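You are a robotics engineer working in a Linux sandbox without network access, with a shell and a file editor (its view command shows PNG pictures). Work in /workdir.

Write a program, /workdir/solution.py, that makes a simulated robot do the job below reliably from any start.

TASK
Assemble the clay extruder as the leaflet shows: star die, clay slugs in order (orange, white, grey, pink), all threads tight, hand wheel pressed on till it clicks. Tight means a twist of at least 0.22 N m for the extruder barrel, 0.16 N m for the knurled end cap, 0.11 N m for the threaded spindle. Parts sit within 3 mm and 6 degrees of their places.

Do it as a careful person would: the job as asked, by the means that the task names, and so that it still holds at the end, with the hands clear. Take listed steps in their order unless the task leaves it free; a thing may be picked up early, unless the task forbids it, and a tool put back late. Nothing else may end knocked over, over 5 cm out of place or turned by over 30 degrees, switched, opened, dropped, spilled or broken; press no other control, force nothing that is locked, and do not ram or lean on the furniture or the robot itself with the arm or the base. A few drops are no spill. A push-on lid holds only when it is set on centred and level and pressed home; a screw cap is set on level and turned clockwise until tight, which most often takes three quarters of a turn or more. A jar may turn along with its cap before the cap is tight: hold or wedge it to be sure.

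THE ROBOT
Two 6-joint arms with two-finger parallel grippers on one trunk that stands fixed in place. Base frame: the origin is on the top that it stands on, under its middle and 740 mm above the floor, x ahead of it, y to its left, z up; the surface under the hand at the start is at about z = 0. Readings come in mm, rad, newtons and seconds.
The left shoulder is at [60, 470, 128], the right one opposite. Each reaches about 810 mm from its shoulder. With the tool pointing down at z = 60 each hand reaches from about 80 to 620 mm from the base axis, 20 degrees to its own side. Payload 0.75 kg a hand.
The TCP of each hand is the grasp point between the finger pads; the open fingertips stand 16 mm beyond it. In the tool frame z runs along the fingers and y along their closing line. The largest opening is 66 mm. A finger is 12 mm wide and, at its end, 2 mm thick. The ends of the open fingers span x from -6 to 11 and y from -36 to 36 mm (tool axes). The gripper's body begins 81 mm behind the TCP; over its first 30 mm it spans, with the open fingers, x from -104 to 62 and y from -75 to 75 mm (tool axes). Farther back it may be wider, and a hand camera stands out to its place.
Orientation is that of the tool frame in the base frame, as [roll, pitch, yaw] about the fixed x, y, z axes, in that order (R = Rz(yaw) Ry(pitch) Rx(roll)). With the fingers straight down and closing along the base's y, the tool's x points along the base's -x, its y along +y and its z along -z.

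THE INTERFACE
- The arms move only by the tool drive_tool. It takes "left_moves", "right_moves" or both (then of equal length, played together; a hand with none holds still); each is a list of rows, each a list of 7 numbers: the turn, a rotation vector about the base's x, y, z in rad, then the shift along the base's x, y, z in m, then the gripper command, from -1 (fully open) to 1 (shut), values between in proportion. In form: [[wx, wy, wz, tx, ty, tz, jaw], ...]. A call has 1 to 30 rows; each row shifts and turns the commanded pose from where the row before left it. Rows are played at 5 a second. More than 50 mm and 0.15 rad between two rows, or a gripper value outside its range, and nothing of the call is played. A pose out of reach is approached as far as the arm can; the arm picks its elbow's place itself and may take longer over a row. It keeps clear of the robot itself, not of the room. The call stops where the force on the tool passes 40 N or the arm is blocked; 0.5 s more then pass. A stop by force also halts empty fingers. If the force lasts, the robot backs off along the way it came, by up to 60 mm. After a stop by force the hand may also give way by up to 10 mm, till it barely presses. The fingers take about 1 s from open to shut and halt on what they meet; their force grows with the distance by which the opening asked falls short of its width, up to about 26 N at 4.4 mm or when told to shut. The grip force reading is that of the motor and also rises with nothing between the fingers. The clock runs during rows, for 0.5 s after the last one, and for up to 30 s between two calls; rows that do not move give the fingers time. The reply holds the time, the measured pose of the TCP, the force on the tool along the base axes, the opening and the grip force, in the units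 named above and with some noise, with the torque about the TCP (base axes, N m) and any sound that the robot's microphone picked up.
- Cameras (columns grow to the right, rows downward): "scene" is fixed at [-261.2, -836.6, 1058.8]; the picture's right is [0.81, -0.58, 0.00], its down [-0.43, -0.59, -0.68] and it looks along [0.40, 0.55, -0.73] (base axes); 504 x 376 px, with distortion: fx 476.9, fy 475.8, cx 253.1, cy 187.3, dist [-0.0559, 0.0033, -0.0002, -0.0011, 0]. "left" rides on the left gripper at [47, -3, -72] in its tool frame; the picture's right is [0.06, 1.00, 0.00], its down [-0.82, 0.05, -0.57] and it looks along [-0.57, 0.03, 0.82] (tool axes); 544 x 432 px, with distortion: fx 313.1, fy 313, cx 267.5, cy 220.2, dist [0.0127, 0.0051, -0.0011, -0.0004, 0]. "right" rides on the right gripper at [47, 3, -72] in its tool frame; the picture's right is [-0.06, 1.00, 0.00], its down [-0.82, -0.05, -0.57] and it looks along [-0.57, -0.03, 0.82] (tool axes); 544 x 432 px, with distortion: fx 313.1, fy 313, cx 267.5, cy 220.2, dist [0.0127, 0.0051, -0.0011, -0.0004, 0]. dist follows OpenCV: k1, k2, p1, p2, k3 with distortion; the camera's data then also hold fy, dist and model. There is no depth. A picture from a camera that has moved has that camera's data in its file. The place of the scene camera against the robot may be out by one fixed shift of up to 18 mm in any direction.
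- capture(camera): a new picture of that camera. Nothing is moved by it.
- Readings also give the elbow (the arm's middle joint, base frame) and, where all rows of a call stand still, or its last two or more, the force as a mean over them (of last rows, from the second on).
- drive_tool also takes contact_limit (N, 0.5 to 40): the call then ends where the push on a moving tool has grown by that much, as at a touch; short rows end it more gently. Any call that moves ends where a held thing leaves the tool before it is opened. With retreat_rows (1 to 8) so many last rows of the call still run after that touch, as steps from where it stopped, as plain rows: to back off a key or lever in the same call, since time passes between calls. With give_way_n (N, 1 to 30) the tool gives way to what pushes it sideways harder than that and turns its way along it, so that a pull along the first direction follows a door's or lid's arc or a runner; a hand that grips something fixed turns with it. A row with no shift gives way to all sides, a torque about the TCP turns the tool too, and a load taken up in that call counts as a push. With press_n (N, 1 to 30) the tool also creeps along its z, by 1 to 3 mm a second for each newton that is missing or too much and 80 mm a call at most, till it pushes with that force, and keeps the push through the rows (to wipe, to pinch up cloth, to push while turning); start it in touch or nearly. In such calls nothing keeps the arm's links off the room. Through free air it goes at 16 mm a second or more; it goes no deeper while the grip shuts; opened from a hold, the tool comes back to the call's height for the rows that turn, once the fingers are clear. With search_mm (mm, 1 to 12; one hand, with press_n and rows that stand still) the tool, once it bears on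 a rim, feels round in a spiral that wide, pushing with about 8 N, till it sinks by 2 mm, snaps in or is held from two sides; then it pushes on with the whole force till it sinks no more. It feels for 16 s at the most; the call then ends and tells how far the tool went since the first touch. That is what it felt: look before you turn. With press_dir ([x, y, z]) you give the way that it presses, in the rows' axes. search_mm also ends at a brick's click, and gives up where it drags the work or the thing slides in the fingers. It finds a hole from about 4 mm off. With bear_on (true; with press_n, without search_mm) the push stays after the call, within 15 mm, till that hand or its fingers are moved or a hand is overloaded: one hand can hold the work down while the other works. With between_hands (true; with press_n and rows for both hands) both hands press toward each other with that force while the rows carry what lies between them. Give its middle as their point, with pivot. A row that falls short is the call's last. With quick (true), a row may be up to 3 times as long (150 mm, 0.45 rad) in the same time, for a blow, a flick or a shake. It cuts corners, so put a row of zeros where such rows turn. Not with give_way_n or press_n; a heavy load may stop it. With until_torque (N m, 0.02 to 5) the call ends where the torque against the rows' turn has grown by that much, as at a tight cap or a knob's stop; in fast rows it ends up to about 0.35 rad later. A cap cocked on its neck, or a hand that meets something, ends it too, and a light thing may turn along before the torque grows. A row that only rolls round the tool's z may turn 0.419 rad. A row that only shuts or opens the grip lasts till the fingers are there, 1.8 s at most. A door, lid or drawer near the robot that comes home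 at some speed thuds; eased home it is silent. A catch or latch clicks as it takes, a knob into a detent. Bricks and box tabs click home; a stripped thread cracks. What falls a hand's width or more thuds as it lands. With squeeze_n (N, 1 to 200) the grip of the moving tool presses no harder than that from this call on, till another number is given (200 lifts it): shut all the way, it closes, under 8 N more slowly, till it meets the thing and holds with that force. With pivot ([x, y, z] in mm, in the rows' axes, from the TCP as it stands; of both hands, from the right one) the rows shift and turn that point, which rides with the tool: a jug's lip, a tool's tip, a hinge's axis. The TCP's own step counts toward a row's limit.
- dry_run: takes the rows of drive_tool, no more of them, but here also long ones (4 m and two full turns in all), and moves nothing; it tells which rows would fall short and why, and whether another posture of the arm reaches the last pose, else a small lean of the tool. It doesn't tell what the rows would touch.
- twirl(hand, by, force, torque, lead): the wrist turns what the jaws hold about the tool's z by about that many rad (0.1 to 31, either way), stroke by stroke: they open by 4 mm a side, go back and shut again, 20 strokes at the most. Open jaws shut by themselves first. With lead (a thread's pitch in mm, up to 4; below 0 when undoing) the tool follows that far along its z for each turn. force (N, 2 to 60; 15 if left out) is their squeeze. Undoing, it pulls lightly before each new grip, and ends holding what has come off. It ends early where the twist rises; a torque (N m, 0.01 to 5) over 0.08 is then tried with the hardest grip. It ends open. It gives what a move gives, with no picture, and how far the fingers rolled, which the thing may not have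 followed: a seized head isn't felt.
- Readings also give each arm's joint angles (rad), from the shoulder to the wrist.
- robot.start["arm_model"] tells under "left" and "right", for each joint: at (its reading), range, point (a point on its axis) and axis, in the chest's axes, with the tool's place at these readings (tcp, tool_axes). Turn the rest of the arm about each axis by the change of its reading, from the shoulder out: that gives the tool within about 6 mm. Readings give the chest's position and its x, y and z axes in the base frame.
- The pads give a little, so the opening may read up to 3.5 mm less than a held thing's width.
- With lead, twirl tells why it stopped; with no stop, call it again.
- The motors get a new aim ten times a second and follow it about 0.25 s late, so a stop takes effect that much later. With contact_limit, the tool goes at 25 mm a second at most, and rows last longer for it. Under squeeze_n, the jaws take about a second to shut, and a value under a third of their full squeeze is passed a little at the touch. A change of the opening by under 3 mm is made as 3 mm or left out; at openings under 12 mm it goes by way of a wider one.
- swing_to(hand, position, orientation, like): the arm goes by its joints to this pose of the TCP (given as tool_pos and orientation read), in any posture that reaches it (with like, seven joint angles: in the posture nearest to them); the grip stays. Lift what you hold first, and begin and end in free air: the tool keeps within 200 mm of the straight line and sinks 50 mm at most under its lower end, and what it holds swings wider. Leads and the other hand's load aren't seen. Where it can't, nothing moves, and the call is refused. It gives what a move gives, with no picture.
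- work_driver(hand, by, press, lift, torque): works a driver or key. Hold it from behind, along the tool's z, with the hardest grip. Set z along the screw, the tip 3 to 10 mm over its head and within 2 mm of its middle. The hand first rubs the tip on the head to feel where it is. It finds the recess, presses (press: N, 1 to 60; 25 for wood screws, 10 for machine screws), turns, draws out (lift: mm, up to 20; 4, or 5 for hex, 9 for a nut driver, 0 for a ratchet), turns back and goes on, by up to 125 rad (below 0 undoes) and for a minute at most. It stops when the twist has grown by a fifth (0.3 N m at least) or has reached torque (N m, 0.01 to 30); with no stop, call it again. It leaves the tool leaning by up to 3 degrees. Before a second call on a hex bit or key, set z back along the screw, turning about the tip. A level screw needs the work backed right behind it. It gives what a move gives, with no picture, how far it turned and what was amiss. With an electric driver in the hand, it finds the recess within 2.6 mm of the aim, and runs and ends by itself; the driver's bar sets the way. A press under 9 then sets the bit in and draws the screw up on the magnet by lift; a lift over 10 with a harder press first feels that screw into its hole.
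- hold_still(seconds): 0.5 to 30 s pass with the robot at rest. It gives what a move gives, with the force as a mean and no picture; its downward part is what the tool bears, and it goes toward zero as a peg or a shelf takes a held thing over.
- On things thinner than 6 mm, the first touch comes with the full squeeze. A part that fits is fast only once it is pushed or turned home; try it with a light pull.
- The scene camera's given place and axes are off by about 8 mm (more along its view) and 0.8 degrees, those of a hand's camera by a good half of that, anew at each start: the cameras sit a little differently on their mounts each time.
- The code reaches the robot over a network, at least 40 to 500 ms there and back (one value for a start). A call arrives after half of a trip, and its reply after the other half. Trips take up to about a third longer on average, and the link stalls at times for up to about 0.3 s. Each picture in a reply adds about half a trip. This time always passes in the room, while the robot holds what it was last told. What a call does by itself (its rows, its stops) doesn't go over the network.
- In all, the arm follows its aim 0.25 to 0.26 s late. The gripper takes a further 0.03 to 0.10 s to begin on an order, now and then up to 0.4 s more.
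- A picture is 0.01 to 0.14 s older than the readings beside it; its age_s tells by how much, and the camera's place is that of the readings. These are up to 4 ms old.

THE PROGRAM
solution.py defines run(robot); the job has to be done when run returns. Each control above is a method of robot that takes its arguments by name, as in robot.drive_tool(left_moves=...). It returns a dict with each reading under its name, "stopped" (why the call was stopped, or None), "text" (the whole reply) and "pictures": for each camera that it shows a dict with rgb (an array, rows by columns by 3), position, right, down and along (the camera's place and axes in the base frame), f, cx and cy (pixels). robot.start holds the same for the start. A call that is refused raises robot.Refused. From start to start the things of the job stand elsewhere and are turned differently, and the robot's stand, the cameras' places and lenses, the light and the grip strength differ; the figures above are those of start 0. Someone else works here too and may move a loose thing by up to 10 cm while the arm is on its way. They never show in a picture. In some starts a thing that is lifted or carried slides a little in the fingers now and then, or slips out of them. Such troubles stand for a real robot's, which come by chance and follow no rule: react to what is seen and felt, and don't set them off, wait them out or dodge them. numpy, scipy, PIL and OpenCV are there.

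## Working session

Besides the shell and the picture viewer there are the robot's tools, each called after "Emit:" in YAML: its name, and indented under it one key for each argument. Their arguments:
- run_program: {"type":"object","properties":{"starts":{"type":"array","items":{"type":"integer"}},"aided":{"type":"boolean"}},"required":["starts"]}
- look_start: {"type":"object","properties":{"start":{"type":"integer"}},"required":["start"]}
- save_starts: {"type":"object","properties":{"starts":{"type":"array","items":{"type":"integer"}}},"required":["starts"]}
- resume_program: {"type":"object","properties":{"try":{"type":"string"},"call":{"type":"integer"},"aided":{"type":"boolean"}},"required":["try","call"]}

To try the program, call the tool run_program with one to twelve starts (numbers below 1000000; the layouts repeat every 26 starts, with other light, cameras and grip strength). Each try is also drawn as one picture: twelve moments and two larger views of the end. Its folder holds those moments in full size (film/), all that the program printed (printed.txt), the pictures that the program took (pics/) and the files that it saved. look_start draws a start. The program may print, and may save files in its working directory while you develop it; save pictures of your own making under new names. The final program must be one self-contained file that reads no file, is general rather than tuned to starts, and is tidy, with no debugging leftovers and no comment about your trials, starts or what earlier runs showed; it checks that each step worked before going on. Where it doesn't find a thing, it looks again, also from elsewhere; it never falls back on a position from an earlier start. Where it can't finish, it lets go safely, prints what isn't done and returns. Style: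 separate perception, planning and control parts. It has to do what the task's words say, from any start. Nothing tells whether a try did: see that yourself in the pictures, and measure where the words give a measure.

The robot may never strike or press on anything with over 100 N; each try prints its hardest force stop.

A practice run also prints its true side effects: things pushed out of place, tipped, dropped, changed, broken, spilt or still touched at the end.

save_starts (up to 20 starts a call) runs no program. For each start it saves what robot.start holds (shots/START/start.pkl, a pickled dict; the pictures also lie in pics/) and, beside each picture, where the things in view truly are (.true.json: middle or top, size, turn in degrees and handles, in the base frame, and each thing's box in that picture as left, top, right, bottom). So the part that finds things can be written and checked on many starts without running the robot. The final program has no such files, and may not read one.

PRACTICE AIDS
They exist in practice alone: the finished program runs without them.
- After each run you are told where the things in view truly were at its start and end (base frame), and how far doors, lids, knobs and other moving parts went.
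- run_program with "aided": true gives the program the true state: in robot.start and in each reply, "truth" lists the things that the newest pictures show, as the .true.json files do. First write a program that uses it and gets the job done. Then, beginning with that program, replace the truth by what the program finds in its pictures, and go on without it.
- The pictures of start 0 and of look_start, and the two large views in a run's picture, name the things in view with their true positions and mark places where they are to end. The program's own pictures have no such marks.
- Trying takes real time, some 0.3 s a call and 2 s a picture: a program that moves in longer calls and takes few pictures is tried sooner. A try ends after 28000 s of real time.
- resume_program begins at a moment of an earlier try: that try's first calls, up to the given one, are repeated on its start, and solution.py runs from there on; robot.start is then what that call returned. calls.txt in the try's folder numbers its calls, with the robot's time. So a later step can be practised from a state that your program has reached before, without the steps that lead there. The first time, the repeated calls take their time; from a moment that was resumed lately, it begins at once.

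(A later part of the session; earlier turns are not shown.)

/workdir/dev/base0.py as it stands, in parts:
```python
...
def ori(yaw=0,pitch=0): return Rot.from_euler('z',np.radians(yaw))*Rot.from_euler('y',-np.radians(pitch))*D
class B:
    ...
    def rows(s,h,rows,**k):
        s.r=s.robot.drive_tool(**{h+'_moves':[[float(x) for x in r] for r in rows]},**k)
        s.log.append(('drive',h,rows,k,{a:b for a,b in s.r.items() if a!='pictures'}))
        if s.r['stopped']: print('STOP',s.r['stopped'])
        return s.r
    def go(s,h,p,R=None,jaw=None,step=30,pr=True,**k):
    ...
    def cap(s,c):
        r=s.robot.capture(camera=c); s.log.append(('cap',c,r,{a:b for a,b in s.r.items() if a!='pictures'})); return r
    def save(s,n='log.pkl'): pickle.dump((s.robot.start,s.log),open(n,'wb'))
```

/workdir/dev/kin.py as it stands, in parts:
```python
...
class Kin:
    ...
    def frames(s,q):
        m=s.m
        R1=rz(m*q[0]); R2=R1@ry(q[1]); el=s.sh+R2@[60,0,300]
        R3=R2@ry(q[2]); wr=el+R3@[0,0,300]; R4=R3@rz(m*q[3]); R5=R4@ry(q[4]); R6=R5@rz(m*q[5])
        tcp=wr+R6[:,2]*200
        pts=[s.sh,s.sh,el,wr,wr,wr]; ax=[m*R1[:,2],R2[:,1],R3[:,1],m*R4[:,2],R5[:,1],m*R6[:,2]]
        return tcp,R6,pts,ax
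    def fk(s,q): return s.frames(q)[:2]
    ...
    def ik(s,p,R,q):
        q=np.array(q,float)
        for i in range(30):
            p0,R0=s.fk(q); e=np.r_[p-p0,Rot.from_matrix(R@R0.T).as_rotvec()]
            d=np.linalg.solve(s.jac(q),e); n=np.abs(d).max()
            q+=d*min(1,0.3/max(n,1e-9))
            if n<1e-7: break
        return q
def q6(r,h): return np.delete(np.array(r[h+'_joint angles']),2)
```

View /workdir/out/a.png

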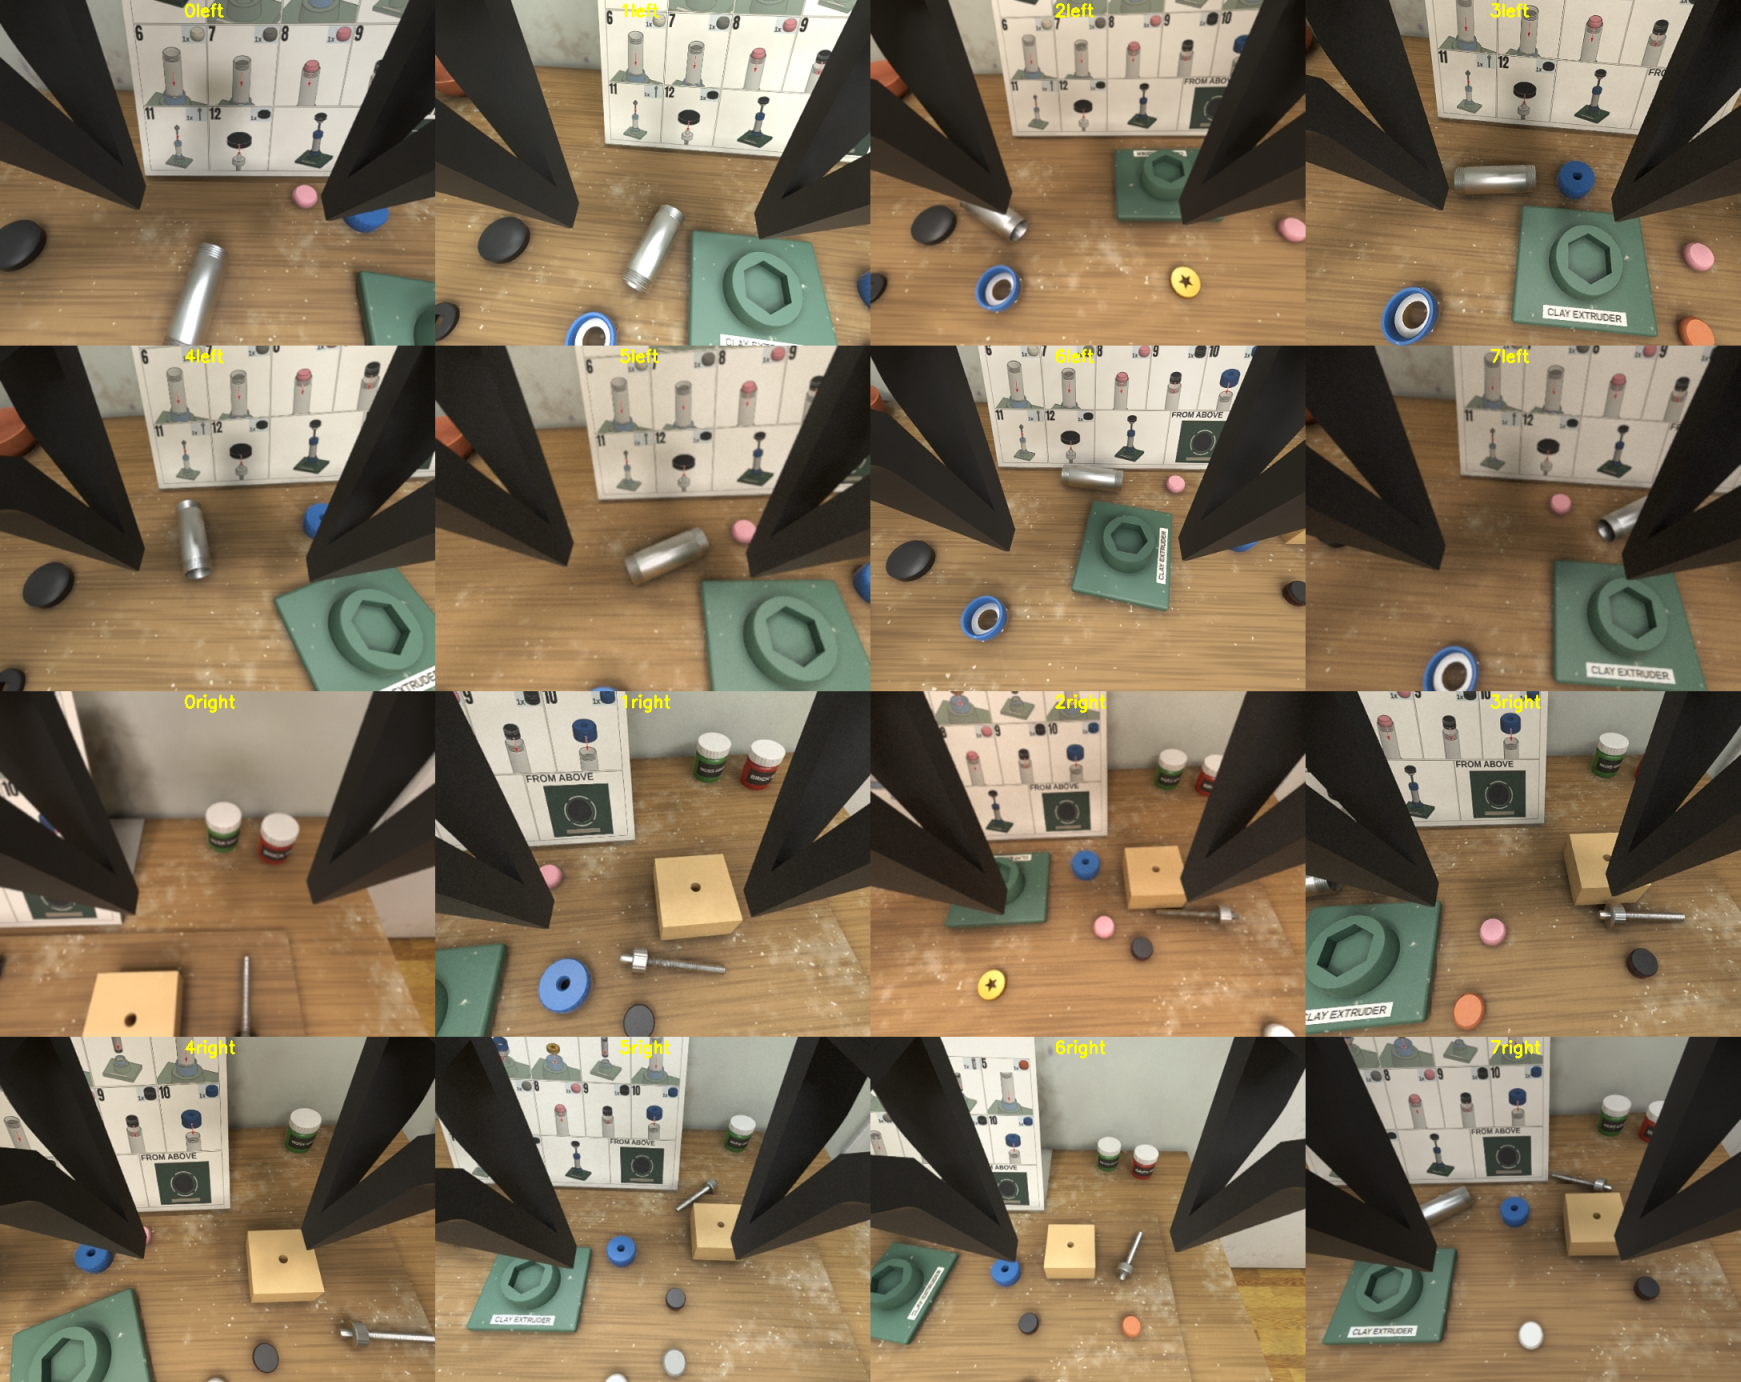

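```bash
cd /workdir; cat dev/base0.py dev/kin.py > solution.py; cat >> solution.py <<'E'
def run(robot):
    b=B(robot); rng=np.random.default_rng(1)
    for h in ('right','left'):
        k=Kin(h); m=k.m
        if h=='right': b.go('left',[250,400,250],ori(0,0))
        else: b.go('right',[250,-400,250],ori(0,0))
        n=0
        while n<32:
            p=np.array([rng.uniform(200,420),-m*rng.uniform(-20,380),rng.uniform(110,260)])
            az=np.degrees(np.arctan2(p[1]-k.sh[1],p[0]-k.sh[0]))
            R=ori(az+rng.uniform(-80,80),rng.uniform(-35,5))
            try: q=k.ik(p,R.as_matrix(),q6(b.r,h))
            except Exception: continue
            if np.linalg.norm(k.fk(q)[0]-p)>1 or not 0.5<q[2]<2.9 or abs(q[3])>1.2 or not 0.4<q[4]<2.1 or abs(q[5])>2.6 or q[1]>1.1: continue
            if (p+R.apply([-104,0,-81]))[0]>520: continue
            n+=1
            b.go(h,p,R); b.rows(h,[[0]*6+[-1]]*2); b.cap(h); b.rows(h,[[0]*6+[-1]])
        b.go(h,[300,-m*300,200],ori(0,-20))
        for j in (-1,-0.5,0,0.5,1,-1):
            b.jaw[h]=j; b.rows(h,[[0]*6+[j]]*5); b.cap(h); print(j,b.r[h+'_gripper_width'],b.r[h+'_grasp_force'])
    b.save()
E
```

```text
(no output)
```

Emit:
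run_program:
  starts: [1,4,7]
  aided: true

```text
start 1: the program ran to its end; ended at 409 s after 284 calls; force stops 0; side effects: none; picture: runs/005_start1/film.png
truly, at the start (base frame, mm): cast extruder stand middle [351.0, 0.0, 31.0], turned -90.0 degrees; six-sided die holder middle [291.0, 160.0, 27.0], turned -90.0 degrees; star die middle [219.0, 27.0, 14.0], turned 110.0 degrees; orange clay slug middle [113.0, 28.0, 8.0], turned -164.0 degrees; white clay slug middle [138.0, -38.0, 8.0], turned -15.0 degrees; grey clay slug middle [305.0, -112.0, 17.0], turned 60.0 degrees; pink clay slug middle [489.0, -102.0, 17.0], turned 38.0 degrees; extruder piston middle [328.0, -202.0, 18.0], turned -93.0 degrees; extruder barrel middle [385.0, 112.0, 26.0], turned -105.0 degrees; knurled end cap middle [365.0, -135.0, 21.0], turned -178.0 degrees; threaded spindle middle [374.0, -240.0, 20.0], turned -100.0 degrees; hand wheel middle [378.0, 294.0, 19.0], turned 15.0 degrees; spindle block middle [441.0, -270.0, 32.0], turned -90.0 degrees; extruder ware board middle [371.0, 0.0, 5.0], turned -90.0 degrees; square die middle [291.0, 325.0, 14.0], turned -90.0 degrees; clay extruder leaflet middle [644.0, 0.0, 133.0], turned -90.0 degrees
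truly, at the end (base frame, mm): cast extruder stand middle [351.0, 0.0, 31.0], turned -90.0 degrees; six-sided die holder middle [291.0, 160.0, 27.0], turned -90.0 degrees; star die middle [219.0, 27.0, 14.0], turned 110.0 degrees; orange clay slug middle [113.0, 28.0, 8.0], turned -164.0 degrees; white clay slug middle [138.0, -38.0, 8.0], turned -15.0 degrees; grey clay slug middle [305.0, -112.0, 17.0], turned 60.0 degrees; pink clay slug middle [489.0, -102.0, 17.0], turned 38.0 degrees; extruder piston middle [328.0, -202.0, 18.0], turned -93.0 degrees; extruder barrel middle [385.0, 112.0, 26.0], turned -105.0 degrees; knurled end cap middle [365.0, -135.0, 21.0], turned -178.0 degrees; threaded spindle middle [374.0, -240.0, 20.0], turned -100.0 degrees; hand wheel middle [378.0, 294.0, 19.0], turned 15.0 degrees; square die middle [291.0, 325.0, 14.0], turned -90.0 degrees; spindle block middle [441.0, -270.0, 32.0], turned -90.0 degrees; extruder ware board middle [371.0, 0.0, 5.0], turned -90.0 degrees
ft [226.  124.1 124. ] err [-0.7  1.1  5.2] [-1.1  0.1  0.9] F [0.7, 0.1, 1.1] w 66.0 251.0 []
left [258.2  95.3 124.7] err [-4.9 -0.4 -4. ] [ 0.3  0.5 -0.9] F [1.1, -3.1, 0.0] w 66.0 255.5 []
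left [301.9 333.8 157.5] err [-1.9 -4.2  3.9] [0.  2.2 0. ] F [1.8, -1.8, 0.6] w 66.0 261.6 []
left [229.1 134.7 160.9] err [0.1 4.4 2.2] [-0.1 -0.5 -0.1] F [-1.7, 1.5, -1.2] w 66.0 268.4 []
left [218.  350.7 203.3] err [-1.3 -1.1  4.7] [-0.5  1.9  1.2] F [0.2, -1.2, 1.0] w 66.0 274.7 []
left [377.6 294.7 247.3] err [-5.9 -0.6  1.1] [-0.4  0.4 -0.9] F [-2.9, 1.4, -1.0] w 66.0 281.2 []
left [236.  -10.4 119.8] err [-2.1  4.8 -2. ] [ 0.4 -0.4 -0.3] F [-0.7, 3.6, -0.9] w 66.0 287.1 []
left [261.  200.1 193.6] err [-2.  -2.1 -0.4] [-0.4  1.   0.1] F [1.5, -2.9, 0.2] w 66.0 292.4 []
left [326.7 366.7 178.7] err [-0.4  0.8  1.1] [ 0.2 -0.3 -0.6] F [1.4, 0.5, 0.4] w 66.0 298.5 []
left [284.8 204.2 203. ] err [-1.1  4.   2.8] [0.  2.  0.9] F [-1.3, 1.4, -0.5] w 66.0 305.7 []
left [408.3 239.5 197.7] err [-5.2 -0.8  1.9] [-0.1  2.1  0.6] F [-2.2, 1.7, -0.8] w 66.0 310.2 []
left [246.5  35.1 257.6] err [0.6 2.5 0. ] [1.6 1.7 0.6] F [-1.0, 4.6, -2.2] w 66.0 315.5 []
left [212.9 236.  117. ] err [-2.9 -0.2  5.6] [ 0.8  2.1 -0.2] F [0.2, -2.7, -0.7] w 66.0 320.8 []
left [259.8 210.5 230.8] err [-2.7  2.2  3. ] [ 0.1  1.7 -0.6] F [-1.4, 2.0, -0.5] w 66.0 325.7 []
left [381.4 278.4 129. ] err [-2.  -0.4 -0.8] [ 0.2  0.2 -1. ] F [2.2, -1.1, 0.6] w 66.0 332.5 []
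left [239.1 230.8 139.5] err [-1.2  0.6  1.6] [0.1 1.7 1. ] F [2.5, -2.1, -0.3] w 66.0 339.4 []
left [314.9 171.6 191.2] err [-4.4  1.2  0.2] [ 0.5  1.9 -0.1] F [-1.9, 1.2, -0.9] w 66.0 343.7 []
left [261.1 345.1 187.3] err [-1.3 -2.3  2.3] [-0.9  1.6 -0.3] F [2.3, -1.4, 0.3] w 66.0 348.6 []
left [346.2  44.2 176.3] err [-1.1  3.6 -2.9] [0.  1.4 0.3] F [-2.8, 3.8, -2.0] w 66.0 354.3 []
left [283.9 250.3 140.6] err [-3.6 -2.1  0.4] [-0.3  1.5  0. ] F [1.9, -2.5, -0.6] w 66.0 359.4 []
left [278.6 358.  231.9] err [-0.7  1.7  3. ] [ 0.3 -0.5 -0.4] F [1.8, 0.3, -0.6] w 66.0 366.5 []
left [305.  134.3 202.1] err [-1.2  5.6  1. ] [0.6 2.  0.8] F [-1.3, 3.0, -1.0] w 66.0 374.3 []
left [304.9 235.8 167.6] err [-1.2  1.1  1. ] [ 0.6 -0.2 -0.9] F [3.1, -1.7, 0.2] w 66.0 381.6 []
left [266.  305.6 180. ] err [0.8 1.9 3.3] [-0.2  1.5  0.8] F [1.7, -1.6, -0.2] w 66.0 388.3 []
left [300 300 200] err [-3.6  3.1  0. ] [-0.   1.1 -0.8] F [-0.4, 0.1, 0.0] w 66.0 394.0 []
-1 66.0 0.0
-0.5 50.1 0.1
0 33.0 0.1
0.5 15.9 0.1
1 0.0 25.7
-1 66.0 0.1

start 4: the program ran to its end; ended at 345 s after 284 calls; force stops 0; side effects: none; picture: runs/005_start4/film.png
truly, at the start (base frame, mm): cast extruder stand middle [292.0, -84.0, 31.0], turned -69.0 degrees; six-sided die holder middle [83.0, -43.0, 18.0], turned -9.0 degrees; star die middle [165.0, 240.0, 14.0], turned -169.0 degrees; orange clay slug middle [174.0, -126.0, 17.0], turned 127.0 degrees; white clay slug middle [259.0, -235.0, 17.0], turned -174.0 degrees; grey clay slug middle [240.0, -412.0, 17.0], turned -76.0 degrees; pink clay slug middle [447.0, -128.0, 17.0], turned 2.0 degrees; extruder piston middle [291.0, -290.0, 18.0], turned -90.0 degrees; extruder barrel middle [398.0, 95.0, 26.0],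 turned -70.0 degrees; knurled end cap middle [418.0, -68.0, 21.0], turned -24.0 degrees; threaded spindle middle [310.0, -429.0, 20.0], turned -93.0 degrees; hand wheel middle [344.0, 270.0, 19.0], turned 144.0 degrees; extruder ware board middle [321.0, -50.0, 5.0], turned -90.0 degrees; spindle block middle [391.0, -320.0, 32.0], turned -90.0 degrees; square die middle [241.0, 275.0, 14.0], turned -90.0 degrees; clay extruder leaflet middle [594.0, -50.0, 133.0], turned -90.0 degrees
truly, at the end (base frame, mm): cast extruder stand middle [292.0, -84.0, 31.0], turned -69.0 degrees; six-sided die holder middle [83.0, -43.0, 18.0], turned -9.0 degrees; star die middle [165.0, 240.0, 14.0], turned -169.0 degrees; orange clay slug middle [174.0, -126.0, 17.0], turned 127.0 degrees; white clay slug middle [259.0, -235.0, 17.0], turned -174.0 degrees; grey clay slug middle [240.0, -412.0, 17.0], turned -76.0 degrees; pink clay slug middle [447.0, -128.0, 17.0], turned 2.0 degrees; extruder piston middle [291.0, -290.0, 18.0], turned -90.0 degrees; extruder barrel middle [398.0, 95.0, 26.0], turned -70.0 degrees; knurled end cap middle [418.0, -68.0, 21.0], turned -24.0 degrees; threaded spindle middle [310.0, -429.0, 20.0], turned -93.0 degrees; hand wheel middle [344.0, 270.0, 19.0], turned 144.0 degrees; square die middle [241.0, 275.0, 14.0], turned -90.0 degrees; spindle block middle [391.0, -320.0, 32.0], turned -90.0 degrees; terracotta pinch bowl middle [616.0, 453.0, 26.0], turned -90.0 degrees; extruder ware board middle [321.0, -50.0, 5.0], turned -90.0 degrees
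26.  124.1 124. ] err [-0.3  1.4  8.1] [-1.   0.5  0.7] F [-0.5, 0.0, 0.9] w 66.0 211.4 []
left [258.2  95.3 124.7] err [-4.2  0.1 -1.3] [-0.1  0.7 -0.6] F [1.9, -3.8, -0.2] w 66.0 215.0 []
left [301.9 333.8 157.5] err [-1.3 -1.5  5.5] [ 0.1  2.3 -0.2] F [2.0, -1.1, -0.2] w 66.0 220.2 []
left [229.1 134.7 160.9] err [-1.4  6.1  2.9] [-0.2 -0.2  0.1] F [-1.3, 2.1, -1.0] w 66.0 226.1 []
left [218.  350.7 203.3] err [-0.8 -0.8  7.9] [-0.1  1.9  1.2] F [0.8, -1.2, 0.2] w 66.0 231.5 []
left [377.6 294.7 247.3] err [-4.4  1.   3.7] [-0.7  0.6 -0.6] F [-3.4, 1.2, -2.3] w 66.0 237.1 []
left [236.  -10.4 119.8] err [-3.3  5.   1. ] [-0.1 -0.5 -0.3] F [-2.0, 5.0, 0.4] w 66.0 242.2 []
left [261.  200.1 193.6] err [-2.4 -2.5  2.7] [-0.5  1.5  0.2] F [2.4, -3.2, 0.6] w 66.0 246.6 []
left [326.7 366.7 178.7] err [-0.3  0.2  4.1] [-0.3 -0.4 -0.2] F [2.4, -0.5, 1.0] w 66.0 251.8 []
left [284.8 204.2 203. ] err [-1.3  4.5  4.3] [0.3 2.4 1.1] F [-1.3, 1.6, -0.1] w 66.0 258.0 []
left [408.3 239.5 197.7] err [-3.4  0.1  3.3] [0.1 2.3 0.8] F [-2.7, 3.0, -0.9] w 66.0 261.6 []
left [246.5  35.1 257.6] err [-0.7  5.   2.4] [1.7 1.6 0.7] F [-0.6, 4.6, -1.7] w 66.0 266.0 []
left [212.9 236.  117. ] err [-2.7 -1.1  5. ] [ 1.1  2.1 -0.1] F [0.8, -3.2, -0.4] w 66.0 270.4 []
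left [259.8 210.5 230.8] err [-1.9  2.2  6.2] [ 0.3  1.9 -0.4] F [-1.0, 3.2, -1.6] w 66.0 274.2 []
left [381.4 278.4 129. ] err [-2.   0.1  1.6] [-0.2  0.3 -1. ] F [2.0, -1.6, -0.2] w 66.0 280.1 []
left [239.1 230.8 139.5] err [0.5 0.6 3.3] [0.2 2.1 0.9] F [1.4, -3.3, 0.1] w 66.0 286.0 []
left [314.9 171.6 191.2] err [-4.   2.   1.2] [ 0.8  2.  -0.3] F [-1.7, 2.3, -1.2] w 66.0 289.4 []
left [261.1 345.1 187.3] err [-0.  -0.8  6.3] [-0.9  1.6 -0.2] F [2.3, -1.5, 0.7] w 66.0 293.4 []
left [346.2  44.2 176.3] err [ 1.4  4.7 -1.8] [-0.   1.5 -0.1] F [-3.0, 3.6, -2.4] w 66.0 298.2 []
left [283.9 250.3 140.6] err [-3.1  0.9  3.4] [-0.2  1.8 -0. ] F [1.1, -3.1, 0.1] w 66.0 302.5 []
left [278.6 358.  231.9] err [0.1 2.4 5.5] [-0.1 -0.6 -0.2] F [2.2, -0.6, 1.1] w 66.0 308.7 []
left [305.  134.3 202.1] err [-0.6  5.6  2.9] [0.6 2.  1. ] F [-1.5, 2.8, -0.5] w 66.0 315.5 []
left [304.9 235.8 167.6] err [-0.6  0.7  2.5] [ 0.4 -0.2 -0.7] F [2.5, -2.1, 0.5] w 66.0 321.9 []
left [266.  305.6 180. ] err [0.7 3.6 6.2] [-0.2  1.8  0.9] F [2.4, -1.5, 0.7] w 66.0 327.7 []
left [300 300 200] err [-3.3  3.7  3. ] [-0.2  1.2 -0.8] F [-1.0, 0.3, -1.4] w 66.0 332.6 []
-1 66.0 0.0
-0.5 50.0 0.0
0 33.0 0.1
0.5 16.0 0.2
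1 0.0 26.3
-1 66.0 0.0

start 7: the program ran to its end; ended at 354 s after 284 calls; force stops 0; side effects: none; picture: runs/005_start7/film.png
truly, at the start (base frame, mm): cast extruder stand middle [351.0, 0.0, 31.0], turned -90.0 degrees; six-sided die holder middle [291.0, 160.0, 27.0], turned -90.0 degrees; star die middle [202.0, 274.0, 12.0], turned 112.0 degrees; orange clay slug middle [188.0, -48.0, 13.0], turned -87.0 degrees; white clay slug middle [298.0, -176.0, 17.0], turned -107.0 degrees; grey clay slug middle [146.0, -125.0, 8.0], turned 125.0 degrees; pink clay slug middle [495.0, 60.0, 17.0], turned 142.0 degrees; extruder piston middle [351.0, -326.0, 18.0], turned -176.0 degrees; extruder barrel middle [478.0, -36.0, 26.0], turned -148.0 degrees; knurled end cap middle [472.0, -153.0, 21.0], turned -18.0 degrees; threaded spindle middle [534.0, -265.0, 16.0], turned 18.0 degrees; hand wheel middle [439.0, 334.0, 19.0], turned -96.0 degrees; extruder ware board middle [371.0, 0.0, 5.0], turned -90.0 degrees; spindle block middle [441.0, -270.0, 32.0], turned -90.0 degrees; square die middle [291.0, 325.0, 14.0], turned -90.0 degrees; clay extruder leaflet middle [644.0, 0.0, 133.0], turned -90.0 degrees
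truly, at the end (base frame, mm): cast extruder stand middle [351.0, 0.0, 31.0], turned -90.0 degrees; six-sided die holder middle [291.0, 160.0, 27.0], turned -90.0 degrees; star die middle [202.0, 274.0, 12.0], turned 112.0 degrees; orange clay slug middle [188.0, -48.0, 13.0], turned -87.0 degrees; white clay slug middle [298.0, -176.0, 17.0], turned -107.0 degrees; grey clay slug middle [146.0, -125.0, 8.0], turned 125.0 degrees; pink clay slug middle [495.0, 60.0, 17.0], turned 142.0 degrees; extruder piston middle [351.0, -326.0, 18.0], turned -176.0 degrees; extruder barrel middle [478.0, -36.0, 26.0], turned -148.0 degrees; knurled end cap middle [472.0, -153.0, 21.0], turned -18.0 degrees; threaded spindle middle [534.0, -265.0, 16.0], turned 18.0 degrees; hand wheel middle [439.0, 334.0, 19.0], turned -96.0 degrees; square die middle [291.0, 325.0, 14.0], turned -90.0 degrees; spindle block middle [441.0, -270.0, 32.0], turned -90.0 degrees; extruder ware board middle [371.0, 0.0, 5.0], turned -90.0 degrees
  124.1 124. ] err [-1.7  2.4  5.2] [-0.3  0.8  1. ] F [-1.1, 1.9, 0.2] w 66.0 216.3 []
left [258.2  95.3 124.7] err [-3.7 -1.8 -4.2] [ 0.1  0.4 -0.6] F [1.7, -3.2, -0.5] w 66.0 220.1 []
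left [301.9 333.8 157.5] err [-2.2 -0.7  4.2] [-0.   2.2  0.3] F [1.1, -1.6, 0.5] w 66.0 225.5 []
left [229.1 134.7 160.9] err [-1.2  4.6  0.3] [ 0.  -0.1 -0.1] F [-2.6, 2.8, 0.1] w 66.0 231.4 []
left [218.  350.7 203.3] err [-1.  -2.3  4. ] [-0.3  1.7  0.8] F [0.5, -1.2, 0.1] w 66.0 237.2 []
left [377.6 294.7 247.3] err [-6.4  0.1  1.5] [-0.3  0.1 -0.9] F [-2.9, 0.3, -1.2] w 66.0 242.9 []
left [236.  -10.4 119.8] err [-2.6  5.  -1.2] [ 0.1 -0.7 -0.3] F [-0.5, 3.1, -0.6] w 66.0 248.0 []
left [261.  200.1 193.6] err [-2.6 -2.8 -3.2] [-0.4  1.2  0.4] F [1.7, -2.2, 0.5] w 66.0 252.5 []
left [326.7 366.7 178.7] err [-0.4 -0.8  2.4] [ 0.1 -0.4 -0.4] F [2.5, -0.5, 0.0] w 66.0 257.8 []
left [284.8 204.2 203. ] err [-1.8  4.2  3.2] [0.  2.1 1. ] F [-1.0, 2.8, -0.8] w 66.0 264.1 []
left [408.3 239.5 197.7] err [-8.7  1.4  1.5] [-0.1  2.2  0.8] F [-2.6, 3.2, -1.2] w 66.0 267.9 []
left [246.5  35.1 257.6] err [ 1.3  1.9 -1.2] [1.7 1.7 0.8] F [-1.3, 4.3, -2.4] w 66.0 272.4 []
left [212.9 236.  117. ] err [-1.1 -1.4  2.4] [ 1.2  2.1 -0.3] F [0.9, -2.9, 0.4] w 66.0 276.9 []
left [259.8 210.5 230.8] err [-0.9  3.1  2.4] [ 0.1  1.4 -0.5] F [-1.5, 2.0, -1.3] w 66.0 280.9 []
left [381.4 278.4 129. ] err [-3.  -0.9  2.3] [-0.2 -0.1 -0.7] F [2.8, -0.6, 0.1] w 66.0 286.8 []
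left [239.1 230.8 139.5] err [0.2 0.  1.5] [0.4 1.8 0.8] F [1.9, -2.1, 0.9] w 66.0 293.0 []
left [314.9 171.6 191.2] err [-3.4  0.9  1.5] [0.6 1.9 0. ] F [-1.6, 2.0, -1.0] w 66.0 296.5 []
left [261.1 345.1 187.3] err [-1.3 -4.8  2.2] [-0.9  1.6 -0.3] F [2.1, -2.0, 0.5] w 66.0 300.6 []
left [346.2  44.2 176.3] err [-1.8  3.5  1.1] [-0.   1.2  0.2] F [-2.6, 4.3, -2.8] w 66.0 305.6 []
left [283.9 250.3 140.6] err [-1.9 -0.2  0.8] [-0.3  1.5  0.1] F [1.3, -1.8, 0.3] w 66.0 309.9 []
left [278.6 358.  231.9] err [-1.1  0.7  3.2] [ 0.4 -0.4 -0.6] F [1.6, -1.3, -0.3] w 66.0 316.2 []
left [305.  134.3 202.1] err [-1.9  5.9  2.8] [0.3 1.9 1. ] F [-2.3, 3.5, -1.0] w 66.0 323.1 []
left [304.9 235.8 167.6] err [-0.5  1.   1.5] [ 0.4 -0.3 -0.6] F [2.6, -1.1, 1.0] w 66.0 329.7 []
left [266.  305.6 180. ] err [0.9 1.7 3.4] [-0.3  1.9  1. ] F [1.7, -1.8, -0.3] w 66.0 335.6 []
left [300 300 200] err [-2.5  3.6 -0.8] [ 0.1  0.9 -0.7] F [-0.3, -0.2, -0.7] w 66.0 340.5 []
-1 66.0 0.0
-0.5 49.9 0.2
0 33.1 0.1
0.5 16.1 0.1
1 0.0 25.9
-1 66.0 0.0
```

```bash
cd /workdir; cat > dev/sfm.py <<'E'
import sys; sys.path.insert(0,'dev')
from kin import *
import pickle,cv2
from scipy.optimize import least_squares
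from scipy.sparse import lil_matrix
np.set_printoptions(precision=2,suppress=True,linewidth=200)
def K(c): return np.array([[c['f'],0,c['cx']],[0,c['fy'],c['cy']],[0,0,1]])
def Rc(c): return np.array([c['right'],c['down'],c['along']]).T
def proj(c,P,p=None,R=None):
    p=c['position'] if p is None else p; R=Rc(c) if R is None else R
    X=(P-p)@R; z=np.maximum(X[...,2],1e-3); x,y=X[...,0]/z,X[...,1]/z
    k1,k2,p1,p2,_=c['dist']; r=np.minimum(x*x+y*y,4); g=1+k1*r+k2*r*r
    return np.stack([c['f']*(x*g+2*p1*x*y+p2*(r+2*x*x))+c['cx'],c['fy']*(y*g+p1*(r+2*y*y)+2*p2*x*y)+c['cy']],-1)
def rays(c,uv):
    n=cv2.undistortPoints(np.asarray(uv,float).reshape(-1,1,2),K(c),np.array(c['dist'],float)).reshape(-1,2)
    return np.c_[n,np.ones(len(n))]
def load(run):
    st,log=pickle.load(open(f'runs/{run}/log.pkl','rb'))
    V=[]
    for i,e in enumerate(log):
        if e[0]=='cap' and i+1<len(log):
            h=e[1]; V.append(dict(h=h,c=e[2]['pictures'][h],r0=e[3],r1=log[i+1][4],rm=log[i-2][4],truth=e[2].get('truth')))
    return st,V
if __name__=='__main__':
    run=sys.argv[1]
    st,V=load(run)
    V=V[:32]+V[38:70]
    tr={t['name']:t for v in V for t in v['truth']}
    bd=tr['extruder ware board']['centre']
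    res=0.8; xs=np.arange(bd[0]-160,bd[0]+160,res); ys=np.arange(bd[1]-435,bd[1]+435,res)
    G=np.stack(list(np.meshgrid(xs,ys,indexing='ij'))+[np.full((len(xs),len(ys)),9.)],-1)
    fm={}
    for h in ('left','right'):
        med=np.percentile([v['c']['rgb'].max(2) for v in V if v['h']==h],75,axis=0)
        fm[h]=cv2.erode((med>85).astype(np.uint8),np.ones((11,11)))
        cv2.imwrite(f'out/fm_{h}.png',fm[h]*255)
    for v in V:
        c=v['c']; uv=proj(c,G).astype(np.float32); g=cv2.cvtColor(c['rgb'],cv2.COLOR_RGB2GRAY).astype(np.float32)
        rgb=cv2.GaussianBlur(c['rgb'],(0,0),2).astype(float)+1
        wood=((rgb[...,0]>1.08*rgb[...,1])&(rgb[...,1]>1.05*rgb[...,2])).astype(np.uint8)
        wood=cv2.morphologyEx(wood,cv2.MORPH_CLOSE,np.ones((9,9)))
        m=cv2.remap(fm[v['h']]*wood,uv[...,0],uv[...,1],cv2.INTER_NEAREST)
        m[np.linalg.norm(G-c['position'],axis=-1)>480]=0
        for t in tr.values():
            if 'board' in t['name'] or 'leaflet' in t['name']: continue
            m[np.hypot(G[...,0]-t['centre'][0],G[...,1]-t['centre'][1])<max(t['size'])*0.7+10]=0
        o=cv2.remap(np.log(g+10),uv[...,0],uv[...,1],cv2.INTER_CUBIC)
        o=cv2.GaussianBlur(o,(0,0),1.0)-cv2.GaussianBlur(o,(0,0),5)
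        v['o']=o; v['m']=cv2.erode(m,np.ones((21,21)),borderValue=0); v['uv']=uv
    obs=[];pts=[]
    for i,v in enumerate(V):
        cs=cv2.goodFeaturesToTrack(v['o'],25,0.05,20,mask=v['m'],blockSize=7)
        if cs is None: continue
        for x,y in cs.reshape(-1,2).astype(int):
            T=v['o'][y-14:y+15,x-14:x+15]
            if T.shape!=(29,29): continue
            tk=[(i,proj(v['c'],np.array([xs[y],ys[x],9.])))]
            for j,w in enumerate(V):
                if j==i or not w['m'][y,x]: continue
                y0,x0=max(0,y-55),max(0,x-55)
                S=cv2.matchTemplate(w['o'][y0:y+56,x0:x+56],T,cv2.TM_CCOEFF_NORMED)
                _,mx,_,(a,b)=cv2.minMaxLoc(S)
                if mx<0.75 or not(0<a<S.shape[1]-1 and 0<b<S.shape[0]-1) or not w['m'][y0+b+14,x0+a+14]: continue
                S2=S.copy(); S2[max(0,b-4):b+5,max(0,a-4):a+5]=0
                if S2.max()>mx-0.1: continue
                da=0.5*(S[b,a-1]-S[b,a+1])/(S[b,a-1]-2*mx+S[b,a+1]); db=0.5*(S[b-1,a]-S[b+1,a])/(S[b-1,a]-2*mx+S[b+1,a])
                tk.append((j,proj(w['c'],np.array([xs[0]+(y0+b+14+db)*res,ys[0]+(x0+a+14+da)*res,9.]))))
            if len(tk)>=3:
                for j,u in tk: obs.append((j,len(pts),*rays(V[j]['c'],u)[0,:2]))
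                pts.append([xs[y],ys[x],9.])
    obs=np.array(obs); print(len(pts),len(obs),np.bincount(obs[:,0].astype(int),minlength=64))
    pickle.dump((obs,np.array(pts)),open(f'out/tracks_{run}.pkl','wb'))
E
for s in 1 4 7; do time python3 dev/sfm.py 005_start$s; done
```

```text
Traceback (most recent call last):
  File "/workdir/dev/sfm.py", line 26, in <module>
    st,V=load(run)
         ~~~~^^^^^
  File "/workdir/dev/sfm.py", line 22, in load
    h=e[1]; V.append(dict(h=h,c=e[2]['pictures'][h],r0=e[3],r1=log[i+1][4],rm=log[i-2][4],truth=e[2].get('truth')))
                                                                              ~~~~~~~~^^^
IndexError: tuple index out of range

real	0m0.876s
user	0m0.682s
sys	0m0.184s
Traceback (most recent call last):
  File "/workdir/dev/sfm.py", line 26, in <module>
    st,V=load(run)
         ~~~~^^^^^
  File "/workdir/dev/sfm.py", line 22, in load
    h=e[1]; V.append(dict(h=h,c=e[2]['pictures'][h],r0=e[3],r1=log[i+1][4],rm=log[i-2][4],truth=e[2].get('truth')))
                                                                              ~~~~~~~~^^^
IndexError: tuple index out of range

real	0m0.584s
user	0m0.675s
sys	0m0.093s
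Traceback (most recent call last):
  File "/workdir/dev/sfm.py", line 26, in <module>
    st,V=load(run)
         ~~~~^^^^^
  File "/workdir/dev/sfm.py", line 22, in load
    h=e[1]; V.append(dict(h=h,c=e[2]['pictures'][h],r0=e[3],r1=log[i+1][4],rm=log[i-2][4],truth=e[2].get('truth')))
                                                                              ~~~~~~~~^^^
IndexError: tuple index out of range

real	0m0.655s
user	0m0.689s
sys	0m0.113s
```

```bash
cd /workdir; sed -i 's/rm=log\[i-2\]\[4\]/rm=log[i-2][-1]/' dev/sfm.py; for s in 1 4 7; do python3 dev/sfm.py 005_start$s; done
cat > dev/ba.py <<'E'
import sys; sys.path.insert(0,'dev')
from sfm import *
run=sys.argv[1]; st,V=load(run); V=V[:32]+V[38:70]
obs,pts=pickle.load(open(f'out/tracks_{run}.pkl','rb'))
ci=obs[:,0].astype(int); pi=obs[:,1].astype(int); n=len(V)
P0=np.array([v['c']['position'] for v in V]); R0=np.array([Rc(v['c']) for v in V])
def unpack(x): return P0+x[:6*n].reshape(n,6)[:,:3], Rot.from_rotvec(x[:6*n].reshape(n,6)[:,3:]/100).as_matrix()@R0, np.c_[pts[:,:2]+x[6*n:].reshape(-1,2),pts[:,2]]
def f(x):
    P,R,X=unpack(x); Y=np.einsum('ni,nij->nj',X[pi]-P[ci],R[ci])
    return np.r_[((Y[:,:2]/Y[:,2:]-obs[:,2:])*313).ravel(), x[:6*n]*0.02]
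S=lil_matrix((2*len(obs)+6*n,6*n+2*len(pts)))
for k in range(len(obs)):
    S[2*k:2*k+2,6*ci[k]:6*ci[k]+6]=1; S[2*k:2*k+2,6*n+2*pi[k]:6*n+2*pi[k]+2]=1
for k in range(6*n): S[2*len(obs)+k,k]=1
x=np.zeros(S.shape[1])
for sc in (3,0.5):
    r=least_squares(f,x,jac_sparsity=S,loss='soft_l1' if sc>1 else 'cauchy',f_scale=sc,x_scale='jac',max_nfev=60); x=r.x
e=np.hypot(*f(x)[:2*len(obs)].reshape(-1,2).T); print('med err',np.median(e),(e<1).mean())
P,R,X=unpack(x); cnt=np.bincount(ci[e<1],minlength=n)
for i,v in enumerate(V):
    if i%3==0: print(v['h'],q6(v['r1'],v['h']),cnt[i],P[i]-P0[i],np.degrees(x[6*i+3:6*i+6]/100))
pickle.dump((P,R,cnt,X,e),open(f'out/ba_{run}.pkl','wb'))
E
time python3 dev/ba.py 005_start1
```

```text
801 7906 [181 146 121 121  36  98 142 140 228  83 199  56 123 130  98  54 129 116  60  39 258  42  68 203  45 121  94 246 204  85 187 120 148 102 164 121  93  19 226 228 107  82 132 128 111 119  34 127 112
 155 166  76  85 137  58 110 142 114  90 127 111 181 176 152]
922 14054 [138 163 152 376 155 108 189 221  66 357  76 126 142 178  91 184  92 177 391 299  92  71 269 174 210 161  45 195 261 159 185 209 431 138 201 106  90 224 291 340 265 212 488 262 200  66  92 322 196
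 456 215 315 117 509  39 387 324 237 243 332 213 415 264 352]
857 9602 [210 173 194  67 125 163 226 208 146  29 166  62 116 168  60  72  86 127  52  51 237  10 131 168 141 172  62 251 196 221 262 200 217 111 194  98  84  82 243 223 124  90 165 182 111 158  55 221  58
 242 261 101 104 198  36 179 183 220  67 217  94 241 188 303]
med err 0.07654894608324528 0.9967113584619276
right [ 0.64 -0.08  2.04 -0.31  1.43 -0.94] 181 [-3.86 -1.34 -8.22] [-0.54 -0.39 -2.93]
right [ 0.86  0.46  1.07  0.08  1.63 -1.37] 120 [-6.63  3.83 -5.3 ] [-1.11  1.05 -2.53]
right [0.83 0.08 1.49 0.02 1.59 0.96] 142 [ 5.78 -5.28 -5.49] [-1.14  0.98 -2.68]
right [ 1.07  0.29  1.25  0.07  1.58 -0.88] 83 [-5.73  4.77 -6.43] [-1.17  0.73 -2.65]
right [0.94 0.47 0.91 0.02 1.78 0.8 ] 122 [ 7.99 -1.84 -4.23] [-1.25  1.15 -2.59]
right [1.07 0.69 0.65 0.05 1.93 0.34] 49 [14.13 20.67 15.83] [-4.31  4.06 -4.34]
right [ 1.19  0.59  0.98 -0.06  1.68 -0.72] 60 [-4.66  3.76 -8.47] [-1.12  0.08 -2.84]
right [1.03 0.83 0.61 0.23 2.03 0.6 ] 42 [ 3.89 -1.61 -7.41] [-1.98  0.34 -2.12]
right [0.96 0.06 1.82 0.2  1.44 0.86] 45 [ 3.25 -4.36 -7.72] [-1.8   0.78 -2.45]
right [ 0.5  -0.21  1.9  -0.09  1.69 -0.46] 246 [ 1.08  0.04 -6.45] [-0.85  0.68 -2.7 ]
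right [ 0.53 -0.33  2.18 -0.12  1.43 -0.84] 187 [-1.93  1.21 -6.87] [-0.63  0.6  -2.85]
left [0.9  0.26 1.24 0.01 1.67 0.29] 102 [ 3.09  1.09 -0.45] [-0.46  0.72  3.23]
left [ 0.54 -0.12  2.1   0.03  1.67  0.01] 93 [ 0.22  4.15 -2.98] [0.27 0.   3.65]
left [0.38 0.26 1.3  0.51 1.89 1.07] 228 [ 0.64  9.28 -0.16] [0.18 1.18 3.06]
left [ 0.54 -0.21  2.03 -0.02  1.37 -1.31] 132 [-4.23 -1.62 -1.41] [-0.78  0.75  3.7 ]
left [0.48 0.08 1.41 0.07 1.77 0.44] 119 [3.5  6.29 0.93] [-0.67  0.47  3.3 ]
left [0.13 0.03 1.8  0.36 1.75 0.68] 112 [ 0.1   9.68 -1.25] [-0.03  0.9   3.43]
left [ 1.29  0.57  0.67 -0.35  2.02 -1.39] 76 [-4.28 -2.83 -4.09] [-0.52  0.53  2.75]
left [0.53 0.11 1.77 0.02 1.28 0.82] 58 [ 2.47  8.24 -0.17] [-0.79  0.37  3.81]
left [ 0.7  -0.1   1.9  -0.17  1.81 -0.41] 114 [-0.96  1.18 -3.32] [-0.04 -0.38  3.42]
left [ 0.15 -0.26  1.9   0.4   1.75  1.04] 111 [-1.23  9.47 -0.06] [-0.38  1.07  3.31]
left [ 0.8  -0.06  1.85 -0.17  1.73 -0.5 ] 152 [-1.54  0.55 -3.66] [-0.25 -0.27  3.47]
real	0m5.276s
user	0m9.195s
sys	0m0.121s
```

```bash
cd /workdir; python3 dev/ba.py 005_start4 | head -1; python3 dev/ba.py 005_start7 | head -1; cat > dev/fit.py <<'E'
import sys; sys.path.insert(0,'dev')
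from sfm import *
def rq(r,h,k): return k.ik(np.array(r[h+'_tool_pos']),Rot.from_euler('xyz',r[h+'_orientation']).as_matrix(),q6(r,h))
MASS=[(1,[30,0,150],0.8),(2,[0,0,100],0.32),(3,[0,0,250],0.41),(5,[-10,0,60],0.75)]
def grav(k,q):
    m=k.m; R1=rz(m*q[0]); R2=R1@ry(q[1]); el=k.sh+R2@[60,0,300]; R3=R2@ry(q[2]); wr=el+R3@[0,0,300]; R4=R3@rz(m*q[3]); R5=R4@ry(q[4]); R6=R5@rz(m*q[5])
    tcp,R,pts,ax=k.frames(q)
    coms=[(1,k.sh+R2@[20,0,200],0.8),(2,el+R3@[0,0,100],0.32),(3,el+R3@[0,0,250],0.41),(5,wr+R6@[-10,0,80],0.75)]
    return np.array([sum(np.cross(c-pts[j],[0,0,-9.81*w])@ax[j] for l,c,w in coms if l>=j) for j in range(6)])/1000
def prep(run):
    st,V=load(run); V=V[:32]+V[38:70]
    P,R,cnt,X,e=pickle.load(open(f'out/ba_{run}.pkl','rb'))
    for i,v in enumerate(V):
        h=v['h']; k=Kin(h,st['chest position'][2]); v['k']=k
        v['q']=(rq(v['r0'],h,k)+rq(v['r1'],h,k))/2; v['P']=P[i]; v['R']=R[i]; v['cnt']=cnt[i]; v['g']=grav(k,v['q'])
        v['dir']=np.sign(v['q']-V[i-1]['q']) if i and V[i-1]['h']==h else np.zeros(6)
    return st,V
MOUNT={h:(np.array([47,3*m,-72.]),Rot.from_euler('xyz',[-35.07,0,90+3.43*m],degrees=True).as_matrix()) for h,m in (('left',-1),('right',1))}
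if __name__=='__main__':
  for run in sys.argv[1:]:
    st,V=prep(run)
    for h in ('right','left'):
        W=[v for v in V if v['h']==h and v['cnt']>50]
        for name,use in (('off',[]),('off+flex',['f']),('+dir',['f','d']),('+gsign',['f','s']),('+links',['f','l']),('all',['f','d','s','l'])):
            def f(x,pr=False):
                out=[]
                for v in W:
                    q=v['q']+np.radians(x[:6])
                    if 'f' in use: q=q+np.radians(x[16:22])*v['g']
                    if 'd' in use: q=q+np.radians(x[22:28])*v['dir']
                    if 's' in use: q=q+np.radians(x[28:34])*np.tanh(v['g']/0.05)
                    if 'l' in use: q=q+np.radians(x[34:40])*v['q']
                    p,Rt=v['k'].fk(q); pc=p+Rt@(MOUNT[h][0]+x[6:9]); Rcam=Rt@Rot.from_rotvec(np.radians(x[9:12])).as_matrix()@MOUNT[h][1]
                    G=rz(np.radians(x[14])); Pm=G@((v['P']-[350,0,9])*(1+x[15]/100))+[350+x[12],x[13],9]
                    out.append(np.r_[Pm-pc,np.degrees(Rot.from_matrix(G@v['R']@Rcam.T).as_rotvec())*4])
                out=np.array(out)
                if pr: return out
                return np.r_[out.ravel(),x*0.03]
            r=least_squares(f,np.zeros(40),loss='soft_l1'); x=r.x; o=f(x,True)
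            print(run,h,name,'pos',o[:,:3].std(0),'rot',o[:,3:].std(0)/4)
            if name in('off+flex','all'): print('     off',x[:6],'mount',x[6:12],'gauge',x[12:16],'\n     flex',x[16:22],'dir',x[22:28],'sg',x[28:34],'l',x[34:40])
E
python3 dev/fit.py 005_start1 005_start4
```

```text
med err 0.09014255752617056 0.9945211327735876
med err 0.1144182702901487 0.9956259112684858
005_start1 right off pos [0.62 0.67 0.57] rot [0.15 0.15 0.06]
005_start1 right off+flex pos [0.64 0.68 0.57] rot [0.14 0.15 0.06]
     off [-0.08  0.08 -0.04  0.24  1.24  1.1 ] mount [-8.23 -1.03  9.6   0.13 -0.03  1.52] gauge [-0.69 -0.83  0.01 -1.13] 
     flex [ 0.   -0.    0.02 -0.25  0.23 -3.24] dir [0. 0. 0. 0. 0. 0.] sg [0. 0. 0. 0. 0. 0.] l [0. 0. 0. 0. 0. 0.]
005_start1 right +dir pos [0.59 0.64 0.56] rot [0.15 0.15 0.07]
005_start1 right +gsign pos [0.63 0.68 0.57] rot [0.14 0.15 0.06]
005_start1 right +links pos [0.62 0.63 0.58] rot [0.14 0.14 0.07]
005_start1 right all pos [0.6  0.61 0.56] rot [0.15 0.14 0.07]
     off [-0.08 -0.14  0.52  0.25  0.83  1.09] mount [-8.36 -1.06  9.3   0.14 -0.08  1.54] gauge [-0.77 -1.37  0.02 -1.27] 
     flex [ 0.    0.08 -0.17 -0.08  0.55 -0.13] dir [ 0.01 -0.03 -0.04 -0.02 -0.02  0.01] sg [ 0.   -0.15  0.52  0.06 -0.02 -2.44] l [-0.03 -0.53 -0.14  0.38  0.18 -0.08]
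005_start1 left off pos [0.34 0.37 0.69] rot [0.16 0.09 0.08]
005_start1 left off+flex pos [0.4  0.3  0.64] rot [0.12 0.1  0.08]
     off [-0.17  0.01  1.18  0.97 -0.21  0.52] mount [-5.74  2.54  1.04  0.16 -0.15 -2.31] gauge [ 1.89 -2.96 -0.4  -0.88] 
     flex [-0.    0.02 -0.26 -1.11 -0.06  5.04] dir [0. 0. 0. 0. 0. 0.] sg [0. 0. 0. 0. 0. 0.] l [0. 0. 0. 0. 0. 0.]
005_start1 left +dir pos [0.38 0.3  0.61] rot [0.12 0.1  0.09]
005_start1 left +gsign pos [0.39 0.3  0.63] rot [0.12 0.1  0.08]
005_start1 left +links pos [0.4  0.29 0.64] rot [0.12 0.1  0.09]
005_start1 left all pos [0.37 0.27 0.6 ] rot [0.12 0.09 0.09]
     off [-0.29 -0.08  0.9   0.98 -0.15  0.4 ] mount [-5.86  2.6   0.97  0.14 -0.22 -2.23] gauge [ 1.85 -2.47 -0.37 -0.89] 
     flex [ 0.    0.04 -0.36 -0.65 -0.18  0.37] dir [-0.01 -0.04 -0.01  0.03  0.01  0.03] sg [ 0.   -0.07  0.91  0.06  0.01  7.66] l [ 0.1  -0.09 -0.1   0.46 -0.04  0.16]
005_start4 right off pos [2.56 1.98 0.68] rot [0.47 0.58 0.06]
005_start4 right off+flex pos [2.56 1.95 0.68] rot [0.46 0.58 0.06]
     off [ 1.74 -0.03 -0.64  2.69 -0.78 -1.05] mount [ 1.93  0.46 -4.76 -0.04  0.36 -1.34] gauge [-18.81  22.11   1.62   1.  ] 
     flex [ 0.   -0.    0.16  0.89  0.28 -7.42] dir [0. 0. 0. 0. 0. 0.] sg [0. 0. 0. 0. 0. 0.] l [0. 0. 0. 0. 0. 0.]
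005_start4 right +dir pos [2.55 1.95 0.69] rot [0.45 0.58 0.06]
005_start4 right +gsign pos [2.55 1.95 0.68] rot [0.46 0.57 0.06]
005_start4 right +links pos [2.53 1.92 0.63] rot [0.45 0.59 0.07]
005_start4 right all pos [2.53 1.91 0.62] rot [0.45 0.58 0.07]
     off [ 1.23  0.22  0.29  2.68 -0.69 -1.08] mount [ 1.78  0.45 -4.58 -0.04  0.35 -1.34] gauge [-15.34  19.03   1.2    0.74] 
     flex [ 0.   -0.13  0.04 -0.48  0.14 -0.09] dir [ 0.    0.02  0.02  0.   -0.   -0.01] sg [-0.    0.24  0.29  0.15  0.   -1.46] l [ 0.04  0.35 -0.39 -0.13 -0.14 -0.03]
005_start4 left off pos [2.86 0.73 0.84] rot [0.19 0.66 0.06]
005_start4 left off+flex pos [2.88 0.72 0.75] rot [0.18 0.65 0.07]
     off [-2.12 -0.   -0.13  0.12  3.56 -1.6 ] mount [-1.38  1.68 -6.76 -0.11 -0.31  0.29] gauge [ 4.16 16.96  1.34  1.89] 
     flex [-0.    0.01  0.16 -0.61 -0.83  1.69] dir [0. 0. 0. 0. 0. 0.] sg [0. 0. 0. 0. 0. 0.] l [0. 0. 0. 0. 0. 0.]
005_start4 left +dir pos [2.89 0.7  0.75] rot [0.19 0.65 0.07]
005_start4 left +gsign pos [2.88 0.72 0.74] rot [0.18 0.65 0.07]
005_start4 left +links pos [2.9  0.7  0.72] rot [0.18 0.64 0.06]
005_start4 left all pos [2.92 0.71 0.7 ] rot [0.18 0.63 0.06]
     off [-2.22  0.02 -0.04  0.12  4.58 -1.7 ] mount [-1.5   1.76 -6.07 -0.11 -0.28  0.34] gauge [ 3.86 17.21  1.34  1.88] 
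     flex [-0.   -0.01  0.18 -1.52 -1.99  0.26] dir [-0.01  0.01  0.01 -0.02  0.04  0.01] sg [-0.    0.03 -0.05  0.07  0.11  4.97] l [ 0.12  0.08 -0.09 -0.21 -0.57  0.13]
```

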